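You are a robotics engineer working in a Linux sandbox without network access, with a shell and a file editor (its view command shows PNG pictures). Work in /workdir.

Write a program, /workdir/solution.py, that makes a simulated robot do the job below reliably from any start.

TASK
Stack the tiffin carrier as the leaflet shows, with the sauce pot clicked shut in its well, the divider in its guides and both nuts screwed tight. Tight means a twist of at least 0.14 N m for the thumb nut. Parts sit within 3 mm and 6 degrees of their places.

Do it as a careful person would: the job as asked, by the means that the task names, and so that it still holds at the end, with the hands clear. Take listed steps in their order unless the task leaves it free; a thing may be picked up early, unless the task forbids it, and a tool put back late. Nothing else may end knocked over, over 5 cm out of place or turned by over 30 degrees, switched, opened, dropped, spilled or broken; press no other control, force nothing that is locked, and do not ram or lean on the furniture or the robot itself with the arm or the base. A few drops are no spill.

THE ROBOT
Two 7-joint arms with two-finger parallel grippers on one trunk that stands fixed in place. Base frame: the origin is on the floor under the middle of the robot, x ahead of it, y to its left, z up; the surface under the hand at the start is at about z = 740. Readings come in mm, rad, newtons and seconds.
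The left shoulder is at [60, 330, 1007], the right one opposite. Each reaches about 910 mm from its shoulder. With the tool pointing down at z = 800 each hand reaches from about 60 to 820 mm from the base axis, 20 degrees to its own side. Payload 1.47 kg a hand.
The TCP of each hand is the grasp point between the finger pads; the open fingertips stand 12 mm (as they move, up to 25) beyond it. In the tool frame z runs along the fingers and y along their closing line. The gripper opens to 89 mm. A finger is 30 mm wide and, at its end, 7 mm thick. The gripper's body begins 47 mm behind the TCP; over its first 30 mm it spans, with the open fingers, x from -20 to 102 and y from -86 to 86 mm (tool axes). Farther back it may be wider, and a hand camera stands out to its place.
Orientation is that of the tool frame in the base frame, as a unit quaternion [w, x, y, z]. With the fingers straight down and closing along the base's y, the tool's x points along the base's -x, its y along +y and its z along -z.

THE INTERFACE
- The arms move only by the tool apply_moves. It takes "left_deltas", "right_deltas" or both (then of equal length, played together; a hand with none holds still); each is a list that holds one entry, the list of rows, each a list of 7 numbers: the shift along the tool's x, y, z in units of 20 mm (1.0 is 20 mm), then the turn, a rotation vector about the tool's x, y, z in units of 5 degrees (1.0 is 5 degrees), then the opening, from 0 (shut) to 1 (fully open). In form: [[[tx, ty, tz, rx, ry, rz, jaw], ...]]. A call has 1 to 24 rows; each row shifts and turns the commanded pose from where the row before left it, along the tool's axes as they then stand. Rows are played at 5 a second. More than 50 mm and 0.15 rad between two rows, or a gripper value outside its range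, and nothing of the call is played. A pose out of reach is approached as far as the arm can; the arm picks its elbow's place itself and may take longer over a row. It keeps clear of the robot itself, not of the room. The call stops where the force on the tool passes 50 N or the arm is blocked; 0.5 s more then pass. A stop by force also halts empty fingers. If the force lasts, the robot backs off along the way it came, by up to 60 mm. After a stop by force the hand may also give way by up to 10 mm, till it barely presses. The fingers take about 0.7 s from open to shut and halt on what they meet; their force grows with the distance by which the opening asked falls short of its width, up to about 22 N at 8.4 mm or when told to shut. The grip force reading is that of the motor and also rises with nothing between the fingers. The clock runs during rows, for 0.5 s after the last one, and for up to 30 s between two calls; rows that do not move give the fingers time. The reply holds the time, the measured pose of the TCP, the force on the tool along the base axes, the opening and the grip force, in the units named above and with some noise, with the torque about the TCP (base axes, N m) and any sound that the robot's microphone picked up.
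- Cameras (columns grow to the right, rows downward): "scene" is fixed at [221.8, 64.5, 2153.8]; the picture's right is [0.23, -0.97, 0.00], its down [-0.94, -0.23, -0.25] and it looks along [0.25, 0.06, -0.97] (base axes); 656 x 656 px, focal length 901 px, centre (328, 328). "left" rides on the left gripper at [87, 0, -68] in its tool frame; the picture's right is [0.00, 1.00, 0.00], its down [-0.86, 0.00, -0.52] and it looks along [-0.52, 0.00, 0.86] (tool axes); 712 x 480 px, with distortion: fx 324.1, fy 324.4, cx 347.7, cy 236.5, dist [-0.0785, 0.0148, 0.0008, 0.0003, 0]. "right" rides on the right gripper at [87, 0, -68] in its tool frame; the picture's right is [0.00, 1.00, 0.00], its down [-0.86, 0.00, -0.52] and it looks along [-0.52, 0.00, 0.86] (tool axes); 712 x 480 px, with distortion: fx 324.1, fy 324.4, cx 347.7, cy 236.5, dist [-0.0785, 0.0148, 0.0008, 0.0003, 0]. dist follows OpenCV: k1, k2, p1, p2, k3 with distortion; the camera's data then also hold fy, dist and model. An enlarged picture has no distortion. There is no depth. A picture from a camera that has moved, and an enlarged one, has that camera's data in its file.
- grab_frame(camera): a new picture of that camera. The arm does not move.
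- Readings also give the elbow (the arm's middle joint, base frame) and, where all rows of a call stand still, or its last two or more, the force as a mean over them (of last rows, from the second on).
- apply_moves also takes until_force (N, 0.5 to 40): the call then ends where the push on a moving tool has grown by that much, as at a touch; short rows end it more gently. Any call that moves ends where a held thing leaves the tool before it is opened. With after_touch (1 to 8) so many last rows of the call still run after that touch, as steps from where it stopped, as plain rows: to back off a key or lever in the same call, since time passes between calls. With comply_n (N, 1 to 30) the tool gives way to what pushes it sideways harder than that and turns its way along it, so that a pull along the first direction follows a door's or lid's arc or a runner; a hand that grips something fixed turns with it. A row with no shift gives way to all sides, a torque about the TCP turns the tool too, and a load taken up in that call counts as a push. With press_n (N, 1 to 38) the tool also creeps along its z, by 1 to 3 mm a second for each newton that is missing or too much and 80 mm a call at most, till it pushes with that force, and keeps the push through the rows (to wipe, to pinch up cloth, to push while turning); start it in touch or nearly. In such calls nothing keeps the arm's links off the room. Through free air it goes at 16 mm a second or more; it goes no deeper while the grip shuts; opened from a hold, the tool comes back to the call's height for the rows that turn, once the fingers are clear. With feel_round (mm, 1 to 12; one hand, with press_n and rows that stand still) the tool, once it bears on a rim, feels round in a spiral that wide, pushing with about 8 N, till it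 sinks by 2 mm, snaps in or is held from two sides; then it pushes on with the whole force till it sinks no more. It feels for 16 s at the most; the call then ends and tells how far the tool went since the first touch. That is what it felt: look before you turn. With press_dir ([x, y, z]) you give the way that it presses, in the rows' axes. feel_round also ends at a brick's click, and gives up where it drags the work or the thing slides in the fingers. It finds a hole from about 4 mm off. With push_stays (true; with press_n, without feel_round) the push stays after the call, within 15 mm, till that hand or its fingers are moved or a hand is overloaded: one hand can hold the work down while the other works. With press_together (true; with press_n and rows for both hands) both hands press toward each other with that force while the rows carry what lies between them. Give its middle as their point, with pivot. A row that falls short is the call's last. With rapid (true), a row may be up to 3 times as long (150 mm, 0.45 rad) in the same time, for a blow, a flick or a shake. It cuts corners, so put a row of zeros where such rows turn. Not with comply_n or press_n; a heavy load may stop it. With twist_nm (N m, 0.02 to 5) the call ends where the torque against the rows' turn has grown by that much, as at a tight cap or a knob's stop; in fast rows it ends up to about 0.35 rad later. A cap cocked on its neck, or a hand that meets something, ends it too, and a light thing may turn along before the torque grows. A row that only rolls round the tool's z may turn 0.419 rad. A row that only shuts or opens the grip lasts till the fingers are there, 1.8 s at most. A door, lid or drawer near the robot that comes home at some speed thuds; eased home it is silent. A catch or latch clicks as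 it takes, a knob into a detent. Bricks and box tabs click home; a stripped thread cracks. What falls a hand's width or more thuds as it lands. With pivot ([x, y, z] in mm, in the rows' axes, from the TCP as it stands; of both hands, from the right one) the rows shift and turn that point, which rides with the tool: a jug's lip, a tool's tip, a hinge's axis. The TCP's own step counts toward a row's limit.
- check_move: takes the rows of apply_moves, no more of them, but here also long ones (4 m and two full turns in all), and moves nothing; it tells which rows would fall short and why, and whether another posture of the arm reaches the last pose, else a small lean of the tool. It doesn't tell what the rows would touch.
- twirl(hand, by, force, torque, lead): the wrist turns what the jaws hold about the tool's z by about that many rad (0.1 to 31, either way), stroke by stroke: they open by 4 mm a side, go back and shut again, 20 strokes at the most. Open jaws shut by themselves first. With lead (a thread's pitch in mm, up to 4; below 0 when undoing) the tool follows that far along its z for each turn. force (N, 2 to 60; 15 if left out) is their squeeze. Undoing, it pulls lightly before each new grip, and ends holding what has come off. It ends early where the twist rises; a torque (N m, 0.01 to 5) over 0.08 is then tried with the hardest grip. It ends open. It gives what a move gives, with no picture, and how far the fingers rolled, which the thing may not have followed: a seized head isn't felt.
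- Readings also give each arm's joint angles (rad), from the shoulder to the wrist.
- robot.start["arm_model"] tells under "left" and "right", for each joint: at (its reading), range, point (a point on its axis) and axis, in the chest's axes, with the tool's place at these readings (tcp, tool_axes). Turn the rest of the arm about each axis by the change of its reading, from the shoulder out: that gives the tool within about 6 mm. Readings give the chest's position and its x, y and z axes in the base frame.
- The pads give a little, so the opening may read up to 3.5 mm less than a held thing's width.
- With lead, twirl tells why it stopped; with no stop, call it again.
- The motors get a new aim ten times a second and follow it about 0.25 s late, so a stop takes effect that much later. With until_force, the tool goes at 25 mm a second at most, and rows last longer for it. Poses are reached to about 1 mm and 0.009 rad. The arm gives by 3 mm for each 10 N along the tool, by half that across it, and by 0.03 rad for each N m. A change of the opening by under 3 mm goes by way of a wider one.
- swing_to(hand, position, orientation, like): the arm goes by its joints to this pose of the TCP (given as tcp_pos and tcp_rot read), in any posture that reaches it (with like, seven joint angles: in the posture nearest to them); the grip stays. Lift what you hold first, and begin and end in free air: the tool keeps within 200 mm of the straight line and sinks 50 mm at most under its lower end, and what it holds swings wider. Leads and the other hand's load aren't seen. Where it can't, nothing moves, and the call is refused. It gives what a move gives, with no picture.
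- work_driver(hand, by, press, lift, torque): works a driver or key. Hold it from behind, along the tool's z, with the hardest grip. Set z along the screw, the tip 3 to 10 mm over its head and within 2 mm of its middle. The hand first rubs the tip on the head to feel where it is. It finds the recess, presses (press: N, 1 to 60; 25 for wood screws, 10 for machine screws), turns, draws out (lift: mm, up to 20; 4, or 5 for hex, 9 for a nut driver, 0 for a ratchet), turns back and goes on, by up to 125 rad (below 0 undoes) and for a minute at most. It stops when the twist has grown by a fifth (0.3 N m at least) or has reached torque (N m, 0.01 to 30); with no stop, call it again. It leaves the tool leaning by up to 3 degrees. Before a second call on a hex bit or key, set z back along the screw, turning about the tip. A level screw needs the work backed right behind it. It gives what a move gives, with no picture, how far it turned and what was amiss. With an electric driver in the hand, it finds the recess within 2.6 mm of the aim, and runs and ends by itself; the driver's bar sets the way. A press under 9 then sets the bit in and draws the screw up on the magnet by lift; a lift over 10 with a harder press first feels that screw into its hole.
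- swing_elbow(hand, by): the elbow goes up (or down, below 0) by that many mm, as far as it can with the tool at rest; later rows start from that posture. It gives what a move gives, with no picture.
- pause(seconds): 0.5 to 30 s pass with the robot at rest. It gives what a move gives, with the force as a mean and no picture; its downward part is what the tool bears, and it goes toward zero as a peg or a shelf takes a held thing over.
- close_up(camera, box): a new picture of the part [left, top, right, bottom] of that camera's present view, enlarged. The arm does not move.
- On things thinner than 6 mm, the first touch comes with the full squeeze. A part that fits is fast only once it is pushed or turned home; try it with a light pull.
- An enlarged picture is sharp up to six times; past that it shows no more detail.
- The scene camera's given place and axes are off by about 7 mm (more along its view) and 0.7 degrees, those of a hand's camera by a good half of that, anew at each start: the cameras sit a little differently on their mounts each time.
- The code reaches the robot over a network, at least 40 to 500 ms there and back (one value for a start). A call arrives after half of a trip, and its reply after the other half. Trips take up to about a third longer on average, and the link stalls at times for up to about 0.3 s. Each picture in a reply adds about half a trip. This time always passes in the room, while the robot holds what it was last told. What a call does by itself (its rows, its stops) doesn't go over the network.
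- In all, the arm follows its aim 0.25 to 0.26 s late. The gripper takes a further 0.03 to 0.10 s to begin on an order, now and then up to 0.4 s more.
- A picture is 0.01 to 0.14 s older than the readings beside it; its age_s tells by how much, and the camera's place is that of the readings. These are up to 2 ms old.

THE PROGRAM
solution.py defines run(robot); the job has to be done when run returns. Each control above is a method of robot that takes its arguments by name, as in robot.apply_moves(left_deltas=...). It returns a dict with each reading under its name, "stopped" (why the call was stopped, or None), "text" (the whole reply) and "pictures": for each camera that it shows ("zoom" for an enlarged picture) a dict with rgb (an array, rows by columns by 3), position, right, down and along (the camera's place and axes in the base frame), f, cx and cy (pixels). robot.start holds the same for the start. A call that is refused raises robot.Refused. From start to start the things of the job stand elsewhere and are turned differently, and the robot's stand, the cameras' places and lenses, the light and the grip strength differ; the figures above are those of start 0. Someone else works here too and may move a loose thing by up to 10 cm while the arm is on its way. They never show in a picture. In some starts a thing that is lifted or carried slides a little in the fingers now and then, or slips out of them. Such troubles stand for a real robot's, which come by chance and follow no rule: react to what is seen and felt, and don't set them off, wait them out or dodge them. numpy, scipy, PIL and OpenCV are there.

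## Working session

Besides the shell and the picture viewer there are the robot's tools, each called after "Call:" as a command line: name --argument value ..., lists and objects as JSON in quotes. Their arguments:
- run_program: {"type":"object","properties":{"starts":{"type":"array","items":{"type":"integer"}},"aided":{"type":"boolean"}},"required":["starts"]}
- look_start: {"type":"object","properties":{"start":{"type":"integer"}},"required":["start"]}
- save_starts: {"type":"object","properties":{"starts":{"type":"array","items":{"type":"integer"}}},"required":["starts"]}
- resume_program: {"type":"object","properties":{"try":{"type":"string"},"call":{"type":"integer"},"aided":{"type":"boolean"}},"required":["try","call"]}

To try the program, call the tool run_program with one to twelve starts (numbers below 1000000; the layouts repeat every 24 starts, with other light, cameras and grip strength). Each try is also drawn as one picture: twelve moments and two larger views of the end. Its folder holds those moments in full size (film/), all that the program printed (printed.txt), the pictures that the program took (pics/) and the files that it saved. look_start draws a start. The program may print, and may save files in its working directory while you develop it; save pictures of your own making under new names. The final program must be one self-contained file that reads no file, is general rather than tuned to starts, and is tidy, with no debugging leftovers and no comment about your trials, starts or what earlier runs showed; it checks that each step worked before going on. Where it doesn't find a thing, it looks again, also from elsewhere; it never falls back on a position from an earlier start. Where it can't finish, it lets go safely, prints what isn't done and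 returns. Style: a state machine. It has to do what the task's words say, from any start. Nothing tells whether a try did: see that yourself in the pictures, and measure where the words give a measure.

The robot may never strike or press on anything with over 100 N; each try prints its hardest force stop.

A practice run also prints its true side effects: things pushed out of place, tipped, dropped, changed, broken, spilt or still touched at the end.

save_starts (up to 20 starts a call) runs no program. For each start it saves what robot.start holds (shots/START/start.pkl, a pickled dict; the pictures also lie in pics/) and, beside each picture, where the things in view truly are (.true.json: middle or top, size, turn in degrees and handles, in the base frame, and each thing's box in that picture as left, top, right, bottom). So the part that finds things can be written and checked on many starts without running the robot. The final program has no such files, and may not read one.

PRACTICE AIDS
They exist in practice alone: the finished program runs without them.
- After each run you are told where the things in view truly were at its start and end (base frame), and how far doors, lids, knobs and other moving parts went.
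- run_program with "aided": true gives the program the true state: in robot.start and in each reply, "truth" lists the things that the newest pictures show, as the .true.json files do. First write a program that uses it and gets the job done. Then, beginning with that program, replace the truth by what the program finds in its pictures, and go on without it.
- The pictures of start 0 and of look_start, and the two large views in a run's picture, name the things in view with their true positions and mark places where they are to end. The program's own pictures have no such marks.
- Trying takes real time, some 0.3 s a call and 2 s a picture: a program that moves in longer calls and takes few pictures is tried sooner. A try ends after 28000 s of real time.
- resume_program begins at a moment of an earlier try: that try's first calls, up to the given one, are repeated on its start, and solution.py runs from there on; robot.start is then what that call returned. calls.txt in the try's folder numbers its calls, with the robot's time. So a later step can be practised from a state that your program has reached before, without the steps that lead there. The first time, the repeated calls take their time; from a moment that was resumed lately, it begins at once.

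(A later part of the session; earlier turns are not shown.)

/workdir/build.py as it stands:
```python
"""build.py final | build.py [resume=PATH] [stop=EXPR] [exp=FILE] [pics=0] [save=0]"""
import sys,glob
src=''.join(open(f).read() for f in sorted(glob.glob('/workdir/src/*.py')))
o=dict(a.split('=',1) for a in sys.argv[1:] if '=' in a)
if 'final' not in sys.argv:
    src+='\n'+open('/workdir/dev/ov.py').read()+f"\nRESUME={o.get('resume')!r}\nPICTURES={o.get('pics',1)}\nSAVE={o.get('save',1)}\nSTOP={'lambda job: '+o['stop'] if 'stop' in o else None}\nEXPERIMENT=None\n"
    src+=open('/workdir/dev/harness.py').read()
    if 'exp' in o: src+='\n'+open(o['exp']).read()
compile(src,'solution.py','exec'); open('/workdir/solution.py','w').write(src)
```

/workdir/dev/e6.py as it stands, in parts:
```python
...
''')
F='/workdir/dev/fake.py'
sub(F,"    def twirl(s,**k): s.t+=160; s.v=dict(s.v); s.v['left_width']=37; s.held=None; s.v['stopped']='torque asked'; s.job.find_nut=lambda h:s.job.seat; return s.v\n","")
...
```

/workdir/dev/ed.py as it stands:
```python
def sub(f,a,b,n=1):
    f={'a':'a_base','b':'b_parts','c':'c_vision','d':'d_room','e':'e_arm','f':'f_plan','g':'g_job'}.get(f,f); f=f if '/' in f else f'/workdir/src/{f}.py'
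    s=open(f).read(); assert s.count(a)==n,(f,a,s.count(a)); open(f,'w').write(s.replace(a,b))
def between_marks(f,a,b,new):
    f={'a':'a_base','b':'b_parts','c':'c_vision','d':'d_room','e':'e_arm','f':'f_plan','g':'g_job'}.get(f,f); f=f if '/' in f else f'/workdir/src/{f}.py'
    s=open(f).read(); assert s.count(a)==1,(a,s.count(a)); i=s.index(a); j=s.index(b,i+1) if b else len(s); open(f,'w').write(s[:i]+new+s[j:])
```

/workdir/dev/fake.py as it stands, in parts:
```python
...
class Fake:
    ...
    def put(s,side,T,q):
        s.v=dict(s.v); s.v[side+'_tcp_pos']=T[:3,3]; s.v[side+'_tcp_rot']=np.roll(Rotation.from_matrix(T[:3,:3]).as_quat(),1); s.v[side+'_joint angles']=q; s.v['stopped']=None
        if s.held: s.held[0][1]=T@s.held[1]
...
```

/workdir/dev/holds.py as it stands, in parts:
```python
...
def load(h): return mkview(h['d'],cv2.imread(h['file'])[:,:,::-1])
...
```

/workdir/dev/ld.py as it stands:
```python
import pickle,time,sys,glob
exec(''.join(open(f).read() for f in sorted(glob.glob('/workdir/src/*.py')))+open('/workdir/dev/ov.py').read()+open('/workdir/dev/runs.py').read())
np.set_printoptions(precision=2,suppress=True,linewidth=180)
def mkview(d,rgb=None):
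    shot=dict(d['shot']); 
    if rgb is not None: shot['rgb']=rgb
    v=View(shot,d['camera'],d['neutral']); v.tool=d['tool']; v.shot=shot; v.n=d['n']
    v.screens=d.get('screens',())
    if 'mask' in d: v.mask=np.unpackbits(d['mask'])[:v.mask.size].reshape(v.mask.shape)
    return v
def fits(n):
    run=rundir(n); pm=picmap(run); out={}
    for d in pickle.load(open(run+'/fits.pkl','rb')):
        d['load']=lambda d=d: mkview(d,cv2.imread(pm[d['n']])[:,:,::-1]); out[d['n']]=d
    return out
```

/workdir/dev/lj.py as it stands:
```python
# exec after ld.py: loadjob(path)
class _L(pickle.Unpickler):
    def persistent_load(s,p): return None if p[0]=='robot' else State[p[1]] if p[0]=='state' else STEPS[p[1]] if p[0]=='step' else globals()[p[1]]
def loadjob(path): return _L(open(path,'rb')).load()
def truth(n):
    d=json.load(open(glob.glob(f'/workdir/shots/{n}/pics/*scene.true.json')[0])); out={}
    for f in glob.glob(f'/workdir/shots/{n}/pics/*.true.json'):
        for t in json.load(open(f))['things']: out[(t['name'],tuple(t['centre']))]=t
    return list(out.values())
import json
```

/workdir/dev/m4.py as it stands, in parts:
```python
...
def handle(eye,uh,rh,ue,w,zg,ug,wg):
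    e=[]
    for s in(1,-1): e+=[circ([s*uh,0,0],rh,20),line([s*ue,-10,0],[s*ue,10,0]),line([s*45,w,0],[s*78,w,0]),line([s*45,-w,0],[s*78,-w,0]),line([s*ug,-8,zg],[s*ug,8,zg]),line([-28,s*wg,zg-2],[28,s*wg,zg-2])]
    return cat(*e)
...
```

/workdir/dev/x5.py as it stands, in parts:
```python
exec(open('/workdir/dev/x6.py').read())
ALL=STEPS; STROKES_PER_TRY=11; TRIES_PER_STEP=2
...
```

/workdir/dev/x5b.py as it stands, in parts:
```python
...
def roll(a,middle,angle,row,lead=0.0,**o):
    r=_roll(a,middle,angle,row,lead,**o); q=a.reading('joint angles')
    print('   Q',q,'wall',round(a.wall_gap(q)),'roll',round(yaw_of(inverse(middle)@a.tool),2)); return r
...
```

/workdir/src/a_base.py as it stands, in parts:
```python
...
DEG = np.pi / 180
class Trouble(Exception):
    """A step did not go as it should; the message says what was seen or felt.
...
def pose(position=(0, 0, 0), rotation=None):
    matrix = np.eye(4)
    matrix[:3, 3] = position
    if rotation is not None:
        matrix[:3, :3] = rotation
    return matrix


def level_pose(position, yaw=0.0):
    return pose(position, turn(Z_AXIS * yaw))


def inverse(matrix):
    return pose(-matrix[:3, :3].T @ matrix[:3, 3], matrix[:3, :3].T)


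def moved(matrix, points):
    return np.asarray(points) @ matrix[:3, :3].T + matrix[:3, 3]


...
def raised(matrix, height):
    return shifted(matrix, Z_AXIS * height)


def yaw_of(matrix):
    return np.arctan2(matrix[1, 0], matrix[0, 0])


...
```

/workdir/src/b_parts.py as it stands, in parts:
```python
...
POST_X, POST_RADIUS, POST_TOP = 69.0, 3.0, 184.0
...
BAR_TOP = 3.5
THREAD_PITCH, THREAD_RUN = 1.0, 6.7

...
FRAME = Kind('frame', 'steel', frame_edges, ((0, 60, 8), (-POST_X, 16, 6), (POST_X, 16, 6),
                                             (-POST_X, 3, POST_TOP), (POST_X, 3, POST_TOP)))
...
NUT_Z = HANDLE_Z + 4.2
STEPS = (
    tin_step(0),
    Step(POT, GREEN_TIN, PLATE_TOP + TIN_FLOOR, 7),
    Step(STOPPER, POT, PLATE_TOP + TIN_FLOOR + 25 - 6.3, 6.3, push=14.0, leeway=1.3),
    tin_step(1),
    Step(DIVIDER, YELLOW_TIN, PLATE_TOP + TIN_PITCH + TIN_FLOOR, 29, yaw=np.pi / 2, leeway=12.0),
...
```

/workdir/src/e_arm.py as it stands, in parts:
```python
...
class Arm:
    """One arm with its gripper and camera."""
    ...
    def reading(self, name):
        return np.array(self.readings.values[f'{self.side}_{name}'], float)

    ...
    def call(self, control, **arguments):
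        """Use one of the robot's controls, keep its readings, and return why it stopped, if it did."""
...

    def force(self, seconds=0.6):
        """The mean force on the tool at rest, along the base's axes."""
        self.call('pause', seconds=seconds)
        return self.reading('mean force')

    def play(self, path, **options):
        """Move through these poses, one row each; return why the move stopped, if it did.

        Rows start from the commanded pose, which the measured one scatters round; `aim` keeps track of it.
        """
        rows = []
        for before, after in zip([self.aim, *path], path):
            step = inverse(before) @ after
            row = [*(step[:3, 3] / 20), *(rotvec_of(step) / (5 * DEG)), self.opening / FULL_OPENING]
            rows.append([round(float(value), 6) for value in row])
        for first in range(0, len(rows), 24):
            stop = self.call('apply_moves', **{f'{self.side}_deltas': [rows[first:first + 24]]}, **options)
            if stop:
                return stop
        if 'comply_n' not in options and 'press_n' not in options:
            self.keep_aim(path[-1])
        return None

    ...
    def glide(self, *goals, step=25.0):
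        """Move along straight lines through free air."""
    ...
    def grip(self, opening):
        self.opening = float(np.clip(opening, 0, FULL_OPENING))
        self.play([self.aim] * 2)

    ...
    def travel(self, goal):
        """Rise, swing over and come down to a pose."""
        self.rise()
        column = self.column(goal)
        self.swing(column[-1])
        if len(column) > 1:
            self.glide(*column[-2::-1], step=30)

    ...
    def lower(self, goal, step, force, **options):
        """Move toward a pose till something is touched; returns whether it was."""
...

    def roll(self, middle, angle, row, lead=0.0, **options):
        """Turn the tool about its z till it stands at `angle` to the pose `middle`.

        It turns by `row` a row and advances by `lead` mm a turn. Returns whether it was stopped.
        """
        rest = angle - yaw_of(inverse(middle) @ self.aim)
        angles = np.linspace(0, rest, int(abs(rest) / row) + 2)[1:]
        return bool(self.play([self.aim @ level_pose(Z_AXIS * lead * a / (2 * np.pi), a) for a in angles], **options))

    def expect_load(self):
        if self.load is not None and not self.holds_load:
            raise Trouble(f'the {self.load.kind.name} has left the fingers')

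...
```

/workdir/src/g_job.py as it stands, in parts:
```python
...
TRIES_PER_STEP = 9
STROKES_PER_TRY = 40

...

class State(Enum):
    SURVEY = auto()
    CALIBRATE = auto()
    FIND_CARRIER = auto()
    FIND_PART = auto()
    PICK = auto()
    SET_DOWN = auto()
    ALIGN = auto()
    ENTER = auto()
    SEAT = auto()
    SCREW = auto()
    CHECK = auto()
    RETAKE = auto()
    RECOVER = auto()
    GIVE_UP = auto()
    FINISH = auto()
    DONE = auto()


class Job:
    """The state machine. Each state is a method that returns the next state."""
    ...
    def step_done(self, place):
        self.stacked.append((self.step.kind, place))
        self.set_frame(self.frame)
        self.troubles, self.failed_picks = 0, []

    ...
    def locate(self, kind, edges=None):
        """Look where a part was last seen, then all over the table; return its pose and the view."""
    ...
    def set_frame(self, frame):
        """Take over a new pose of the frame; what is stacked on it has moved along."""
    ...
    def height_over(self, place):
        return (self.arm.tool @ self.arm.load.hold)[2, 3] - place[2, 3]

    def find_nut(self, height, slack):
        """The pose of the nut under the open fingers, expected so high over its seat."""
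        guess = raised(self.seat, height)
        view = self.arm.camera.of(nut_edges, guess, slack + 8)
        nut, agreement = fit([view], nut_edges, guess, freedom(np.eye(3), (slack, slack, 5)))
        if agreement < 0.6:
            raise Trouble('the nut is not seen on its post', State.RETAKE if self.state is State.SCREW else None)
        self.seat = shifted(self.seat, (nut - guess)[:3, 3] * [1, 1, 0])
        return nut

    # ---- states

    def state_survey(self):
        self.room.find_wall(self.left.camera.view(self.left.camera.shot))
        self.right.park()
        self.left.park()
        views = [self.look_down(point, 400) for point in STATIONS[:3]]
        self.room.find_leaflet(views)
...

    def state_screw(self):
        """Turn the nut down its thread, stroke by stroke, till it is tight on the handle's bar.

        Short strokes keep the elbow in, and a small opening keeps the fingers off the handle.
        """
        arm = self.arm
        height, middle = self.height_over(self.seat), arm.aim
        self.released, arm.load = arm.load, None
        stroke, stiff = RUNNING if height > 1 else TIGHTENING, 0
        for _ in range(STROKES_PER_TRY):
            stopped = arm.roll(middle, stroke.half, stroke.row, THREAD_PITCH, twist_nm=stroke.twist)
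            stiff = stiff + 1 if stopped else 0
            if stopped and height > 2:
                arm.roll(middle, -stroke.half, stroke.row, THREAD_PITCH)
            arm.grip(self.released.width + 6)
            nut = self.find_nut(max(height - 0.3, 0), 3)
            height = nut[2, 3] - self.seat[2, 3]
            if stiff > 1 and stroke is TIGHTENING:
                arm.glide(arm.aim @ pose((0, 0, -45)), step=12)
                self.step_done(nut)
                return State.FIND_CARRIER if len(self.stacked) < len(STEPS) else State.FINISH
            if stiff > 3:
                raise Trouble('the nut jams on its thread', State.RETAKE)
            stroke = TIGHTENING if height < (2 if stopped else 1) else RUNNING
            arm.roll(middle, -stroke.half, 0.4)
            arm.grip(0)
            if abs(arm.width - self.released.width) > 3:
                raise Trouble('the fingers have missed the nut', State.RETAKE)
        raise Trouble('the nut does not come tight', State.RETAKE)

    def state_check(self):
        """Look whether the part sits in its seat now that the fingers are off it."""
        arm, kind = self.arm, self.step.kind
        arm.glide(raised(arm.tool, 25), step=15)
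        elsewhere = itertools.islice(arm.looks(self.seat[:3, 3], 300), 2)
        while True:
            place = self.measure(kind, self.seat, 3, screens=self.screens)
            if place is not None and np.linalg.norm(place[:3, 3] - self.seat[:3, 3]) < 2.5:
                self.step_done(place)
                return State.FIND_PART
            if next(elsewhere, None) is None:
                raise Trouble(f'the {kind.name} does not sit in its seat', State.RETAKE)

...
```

```bash
cd /workdir && cp -r src src_v5 && cat > /tmp/e.py <<'EOF'
import sys; sys.path.insert(0,'dev')
from ed import *
between_marks('g','STROKES_PER_TRY = 40','class State(Enum)','''STROKES_PER_TRY = 30
HALF_STROKE = 1.2
# Twists in N m: where a nut begins to bear, what it is tightened to, and the least that will do.
TWIST_SNUG, TWIST_AIM, TWIST_LEAST = 0.15, 0.24, 0.18


''')
sub('g','    SCREW = auto()\n','    SCREW = auto()\n    TIGHTEN = auto()\n')
sub('g',"State.RETAKE if self.state is State.SCREW else None)","None if self.state is State.RETAKE else State.RETAKE)")
sub('g','''        return nut

    # ---- states
''','''        return nut

    def free_nut(self, height):
        """Open the fingers just off the nut, expected so high over its seat; returns its pose."""
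        self.arm.grip(self.released.width + 6)
        return self.find_nut(max(height, 0), 3)

    # ---- states
''')
between_marks('g','    def state_screw(self):','    def state_check(self):','''    def state_screw(self):
        """Turn the nut down its thread, stroke by stroke, till it bears on the handle's bar.

        Short strokes keep the elbow in, and a small opening keeps the fingers off the handle.
        """
        arm = self.arm
        height, middle, jams = self.height_over(self.seat), arm.aim, 0
        self.released, arm.load = arm.load, None
        for _ in range(STROKES_PER_TRY):
            stiff = arm.roll(middle, HALF_STROKE, 0.14 if height > 0.8 else 0.06, twist_nm=TWIST_SNUG)
            jammed = stiff and height > 2
            if jammed:
                arm.roll(middle, -HALF_STROKE, 0.14)
            nut = self.free_nut(height - 0.3)
            height, jams = nut[2, 3] - self.seat[2, 3], jams + jammed
            if jams > 3:
                raise Trouble('the nut jams on its thread', State.RETAKE)
            sunk = (arm.tool @ self.released.hold)[2, 3] - nut[2, 3]
            if sunk > 1:
                arm.glide(raised(arm.aim, -sunk))
            arm.roll(middle, -HALF_STROKE, 0.4)
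            arm.grip(0)
            if abs(arm.width - self.released.width) > 3:
                raise Trouble('the fingers have missed the nut', State.RETAKE)
            if stiff and not jammed:
                return State.TIGHTEN
        raise Trouble('the nut does not come down its thread', State.RETAKE)

    def state_tighten(self):
        """Turn the nut on in small steps, feeling the twist after each, so that the carrier stays put."""
        arm, start = self.arm, self.arm.aim
        for angle in np.arange(1, 15) * 0.03:
            arm.roll(start, angle, 0.04)
            twist = arm.twist()
            if twist > TWIST_AIM:
                break
        nut = self.free_nut(0)
        if twist < TWIST_LEAST:
            raise Trouble(f'the nut has taken a twist of only {twist:.2f} N m', State.RETAKE)
        arm.glide(arm.aim @ pose((0, 0, -45)), step=12)
        self.step_done(nut)
        return State.FIND_CARRIER if len(self.stacked) < len(STEPS) else State.FINISH

''')
between_marks('e','    def roll(self, middle','    def expect_load','''    def roll(self, middle, angle, row, **options):
        """Turn the tool about its z, by `row` a row, till it stands at `angle` to the pose `middle`.

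        Returns whether it was stopped.
        """
        rest = angle - yaw_of(inverse(middle) @ self.aim)
        angles = np.linspace(0, rest, int(abs(rest) / row) + 2)[1:]
        return bool(self.play([self.aim @ level_pose((0, 0, 0), part) for part in angles], **options))

''')
between_marks('e','    def force(self, seconds','    def play(self','''    def twist(self):
        """The torque that holds the resting tool back from turning clockwise, as a mean of four readings."""
        torques = []
        for _ in range(4):
            self.call('pause', seconds=0.5)
            torques.append(self.reading('ft_torque')[2])
        return float(np.mean(torques))

''')
sub('b','THREAD_PITCH, THREAD_RUN = 1.0, 6.7','THREAD_RUN = 6.7')
EOF
grep -n "\.force(" src/*.py; python3 /tmp/e.py; grep -n "THREAD_PITCH\|RUNNING\|TIGHTENING" src/*.py dev/fake.py; cat dev/fake.py
```

```text
"""Kinematic stand-in: ideal arm, truth instead of vision. python3 dev/fake.py [starts]"""
exec(open('/workdir/dev/ld.py').read()+open('/workdir/dev/lj.py').read())
import io,contextlib,traceback
NAMES={'tiffin frame':FRAME,'green tiffin tin':GREEN_TIN,'yellow tiffin tin':YELLOW_TIN,'pink tiffin tin':PINK_TIN,'divider':DIVIDER,'sauce pot':POT,'sauce pot stopper':STOPPER,'tiffin lid':LID,'tiffin handle':HANDLE,'thumb nut':NUT}
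class Refused(Exception): pass
class Fake:
    Refused=Refused
    def __init__(s,n,jitter=0):
        s.start=pickle.load(open(f'/workdir/shots/{n}/start.pkl','rb')); s.v=dict(s.start); s.v['text']=''; s.v['stopped']=None; s.t=0; s.calls=0; s.pics=0; s.held=None; s.notes=[]
        s.things=[]
        for t in truth(n):
            k=NAMES.get(t['name']) or Kind(t['name'],'',None,((0,25,t['size'][2]),) if 'holder' not in t['name'] else ((-20,24,16),(20,24,16)))
            s.things.append([k,level_pose([*t['centre'][:2],t['foot_top_z'][0]],t['yaw']*DEG)])
        s.small=np.zeros((8,8,3),np.uint8)
    def arm(s,side): return s.job.left if side=='left' else s.job.right
    def put(s,side,T,q):
        s.v=dict(s.v); s.v[side+'_tcp_pos']=T[:3,3]; s.v[side+'_tcp_rot']=np.roll(Rotation.from_matrix(T[:3,:3]).as_quat(),1); s.v[side+'_joint angles']=q; s.v['stopped']=None
        if s.held: s.held[0][1]=T@s.held[1]
    def pause(s,seconds): s.t+=seconds+.6; s.calls+=1; s.v=dict(s.v,stopped=None); return s.v
    def swing_to(s,hand,position,orientation,like):
        s.t+=4; s.calls+=1; s.put(hand,pose(position,Rotation.from_quat(np.roll(orientation,-1)).as_matrix()),np.array(like)); return s.v
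    def apply_moves(s,left_deltas=None,right_deltas=None,until_force=None,**k):
        side='left' if left_deltas else 'right'; a=s.arm(side); T=a.tool; q=a.reading('joint angles'); s.calls+=1; s.t+=.8; stop=None
        for r in (left_deltas or right_deltas)[0]:
            s.t+=.2; T=T@pose(np.array(r[:3])*20,turn(np.array(r[3:6])*5*DEG))
            assert np.linalg.norm(r[:3])*20<=50 and np.linalg.norm(r[3:6])*5*DEG<=(.15 if any(r[:5]) else .419),r
            if 'twist_nm' in k and (T@s.job.released.hold)[2,3]<s.job.seat[2,3]: stop='twist'; break
            if until_force and s.held:
                floor=s.job.seat[2,3]+THREAD_RUN*(s.held[0][0] is NUT) if s.job.state in(State.ENTER,State.SEAT,State.SCREW) else TABLE_Z
                z=(T@s.held[1])[2,3]
                if z<floor: T=raised(T,floor-z); stop='touch'; break
            if np.any(r[:6]):
                p=a.posture(T)
                if p is None: s.notes.append(f'unreachable row {s.job.state.name} {s.job.step.kind.name} {T[:3,3].round()} stretch {a.linkage.stretch(T):.0f}')
                else: q=p
        s.put(side,T,q); w=r[6]*89
        if w==0 and not s.held and s.job.state is State.PICK:
            th=min((t for t in s.things if t[0] is s.job.step.kind),key=lambda t:np.linalg.norm(t[1][:3,3]-T[:3,3])); th[1]=th[1]@s.job.pick.tip; s.held=(th,inverse(T)@th[1],s.job.pick.grip.width)
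        if w>0: s.held=None
        s.v[side+'_width']=s.held[2] if s.held else max(w,25*(s.job.state is State.SCREW)); s.v['stopped']=stop; return s.v
    def grab_frame(s,camera): s.pics+=1; return {'pictures':{camera:s.start['pictures'][camera]}}
    def close_up(s,camera,box): s.pics+=1; return {'pictures':{'zoom':s.start['pictures'][camera]}}
_table=Room._table
def fake_table(room,view):
    if R.job.state is State.SURVEY and R.calls==0: return _table(room,view)
    c=room.cells; seen=view.shows(c); free=(c[...,1]<room.wall_y)&~((c[...,0]>850)&(c[...,1]>-20))
    for k,P in R.things:
        if R.held and R.held[0][1] is P: continue
        for x,r,top in k.bulk:
            for z in np.linspace(0,top,max(2,int(top/10))):
                m=moved(P,[x,0,z]); sc=(view.eye[2]-TABLE_Z)/(view.eye[2]-m[2]); free&=np.linalg.norm(c-(view.eye+sc*(m-view.eye)),axis=-1)>sc*r
    return seen,seen&free
Room._table=fake_table
def spot(view,kind): return [P for k,P in R.things if k is kind and P[2,3]<746 and view.shows(moved(P,[[0,0,10]]),20)[0]]
def spot_carrier(view,top): return spot(view,FRAME)
def fit(views,edges,guess,*a): return guess,1.0
def calibrate(views,tin): R.notes.append(f'cal{len(views)}') if len(views)<6 else 0; return 1.0
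def tin_colour(view,place,least=0): return min((t for t in R.things if t[0] in TINS),key=lambda t:np.linalg.norm(t[1][:3,3]-place[:3,3]))[0]
View.share=lambda *a:0.0
def clarity(*a): return 1.0
def go(n,mod=None):
    global R
    R=Fake(n)
    if mod: mod(R)
    job=R.job=Job(R); log=[]
    sp=Job.state_pick
    def pick():
        p=job.pick; T=job.place@p.on_part; lean=round(np.arccos(-p.on_part[2,2])/DEG)
        if p.relayed or lean or p.room_at(job.place)<8: log.append(f"{job.step.kind.name}:{p.arm.side[0]}{lean}"+(f"s{tilt_of(p.tip)/DEG:.0f}" if tilt_of(p.tip) else '')+('R' if p.relayed else '')+f"g{p.room_at(job.place):.0f}")
        return sp(job)
    job.state_pick=pick
    out=io.StringIO(); t=time.process_time()
    with contextlib.redirect_stdout(out):
        try: job.run()
        except Exception: print('X:',traceback.format_exc())
    bad=[l for l in out.getvalue().splitlines() if not l.startswith(('height','entered','slid','nut height'))]
    print(n,f'done {len(job.stacked)} t{R.t:.0f} calls {R.calls} pics {R.pics} cpu {time.process_time()-t:.0f}',' '.join(log)); 
    for l in list(dict.fromkeys(bad))[:14]+list(dict.fromkeys(R.notes))[:4]: print('      ',l)
    sys.stdout.flush()
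if __name__=='__main__':
    for n in map(int,sys.argv[1:]): go(n)
```

```bash
cd /workdir && python3 - <<'EOF'
import sys; sys.path.insert(0,'dev')
from ed import *
f='/workdir/dev/fake.py'
sub(f,"(T@s.job.released.hold)[2,3]<s.job.seat[2,3]: stop","(T@s.job.released.hold)[2,3]<s.job.seat[2,3]+1.05: stop")
sub(f,"s.v=dict(s.v,stopped=None); return s.v","s.v=dict(s.v,stopped=None,left_ft_torque=[0,0,.3]); return s.v")
open('dev/x6.py','w').write('''# practice only: measure the nuts' breakaway twist at the end
_tw=Arm.twist
def twist(a):
    t=_tw(a); print(f'   TWIST {t:.3f} yaw {yaw_of(a.tool):.3f}'); return t
Arm.twist=twist
_fin=Job.state_finish
def finish(job):
    arm=job.arm
    if len(job.stacked)==len(STEPS) and not hasattr(job,'tested'):
        f0=job.frame; job.tested=1; job.set_frame(job.locate(FRAME,job.carrier_edges)[0]); load=job.released; yaw=yaw_of(job.seat)
        print('  CARRIER moved',(job.frame-f0)[:2,3],(yaw_of(job.frame)-yaw_of(f0))/DEG)
        for x in (-POST_X,POST_X):
            job.seat=level_pose(moved(job.frame,[x,0,NUT_Z]),yaw); arm.grip(33); arm.travel(raised(job.seat,35)@inverse(load.hold))
            nut=job.find_nut(0,6); arm.lower(nut@inverse(load.hold),3,4); arm.grip(0); m=arm.aim; out=[]
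            for a in np.arange(1,11)*-0.02:
                arm.roll(m,a,0.03); out.append(f'{yaw_of(inverse(m)@arm.tool):.3f}:{_tw(arm):.2f}')
            print('  UNDO',x,*out); out=[]
            for a in np.arange(-9,14)*0.02:
                arm.roll(m,a,0.03); t=_tw(arm); out.append(f'{yaw_of(inverse(m)@arm.tool):.3f}:{t:.2f}')
            print('  REDO',x,*out)
            arm.grip(31); arm.glide(arm.aim@pose((0,0,-45)),step=12); f0=job.frame; job.set_frame(job.locate(FRAME,job.carrier_edges)[0])
            print('  CARRIER moved',(job.frame-f0)[:2,3],(yaw_of(job.frame)-yaw_of(f0))/DEG)
    return _fin(job)
Job.state_finish=finish
''')
EOF
cat dev/ld.py dev/lj.py; python3 dev/fake.py 0 23; python3 build.py exp=dev/x6.py; df -h /workdir | tail -1; du -sh runs
```

```text
import pickle,time,sys,glob
exec(''.join(open(f).read() for f in sorted(glob.glob('/workdir/src/*.py')))+open('/workdir/dev/ov.py').read()+open('/workdir/dev/runs.py').read())
np.set_printoptions(precision=2,suppress=True,linewidth=180)
def mkview(d,rgb=None):
    shot=dict(d['shot']); 
    if rgb is not None: shot['rgb']=rgb
    v=View(shot,d['camera'],d['neutral']); v.tool=d['tool']; v.shot=shot; v.n=d['n']
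    v.screens=d.get('screens',())
    if 'mask' in d: v.mask=np.unpackbits(d['mask'])[:v.mask.size].reshape(v.mask.shape)
    return v
def fits(n):
    run=rundir(n); pm=picmap(run); out={}
    for d in pickle.load(open(run+'/fits.pkl','rb')):
        d['load']=lambda d=d: mkview(d,cv2.imread(pm[d['n']])[:,:,::-1]); out[d['n']]=d
    return out
# exec after ld.py: loadjob(path)
class _L(pickle.Unpickler):
    def persistent_load(s,p): return None if p[0]=='robot' else State[p[1]] if p[0]=='state' else STEPS[p[1]] if p[0]=='step' else globals()[p[1]]
def loadjob(path): return _L(open(path,'rb')).load()
def truth(n):
    d=json.load(open(glob.glob(f'/workdir/shots/{n}/pics/*scene.true.json')[0])); out={}
    for f in glob.glob(f'/workdir/shots/{n}/pics/*.true.json'):
        for t in json.load(open(f))['things']: out[(t['name'],tuple(t['centre']))]=t
    return list(out.values())
import json
0 done 10 t1411 calls 723 pics 184 cpu 32 sauce pot:l20Rg13 lid:r10Rg37 handle:r10Rg27
23 done 10 t1366 calls 697 pics 179 cpu 31 divider:l10g5 lid:r10Rg42 handle:r0Rg98
/dev/vda        252G   11G   72G  13% /
8.6G	runs
```

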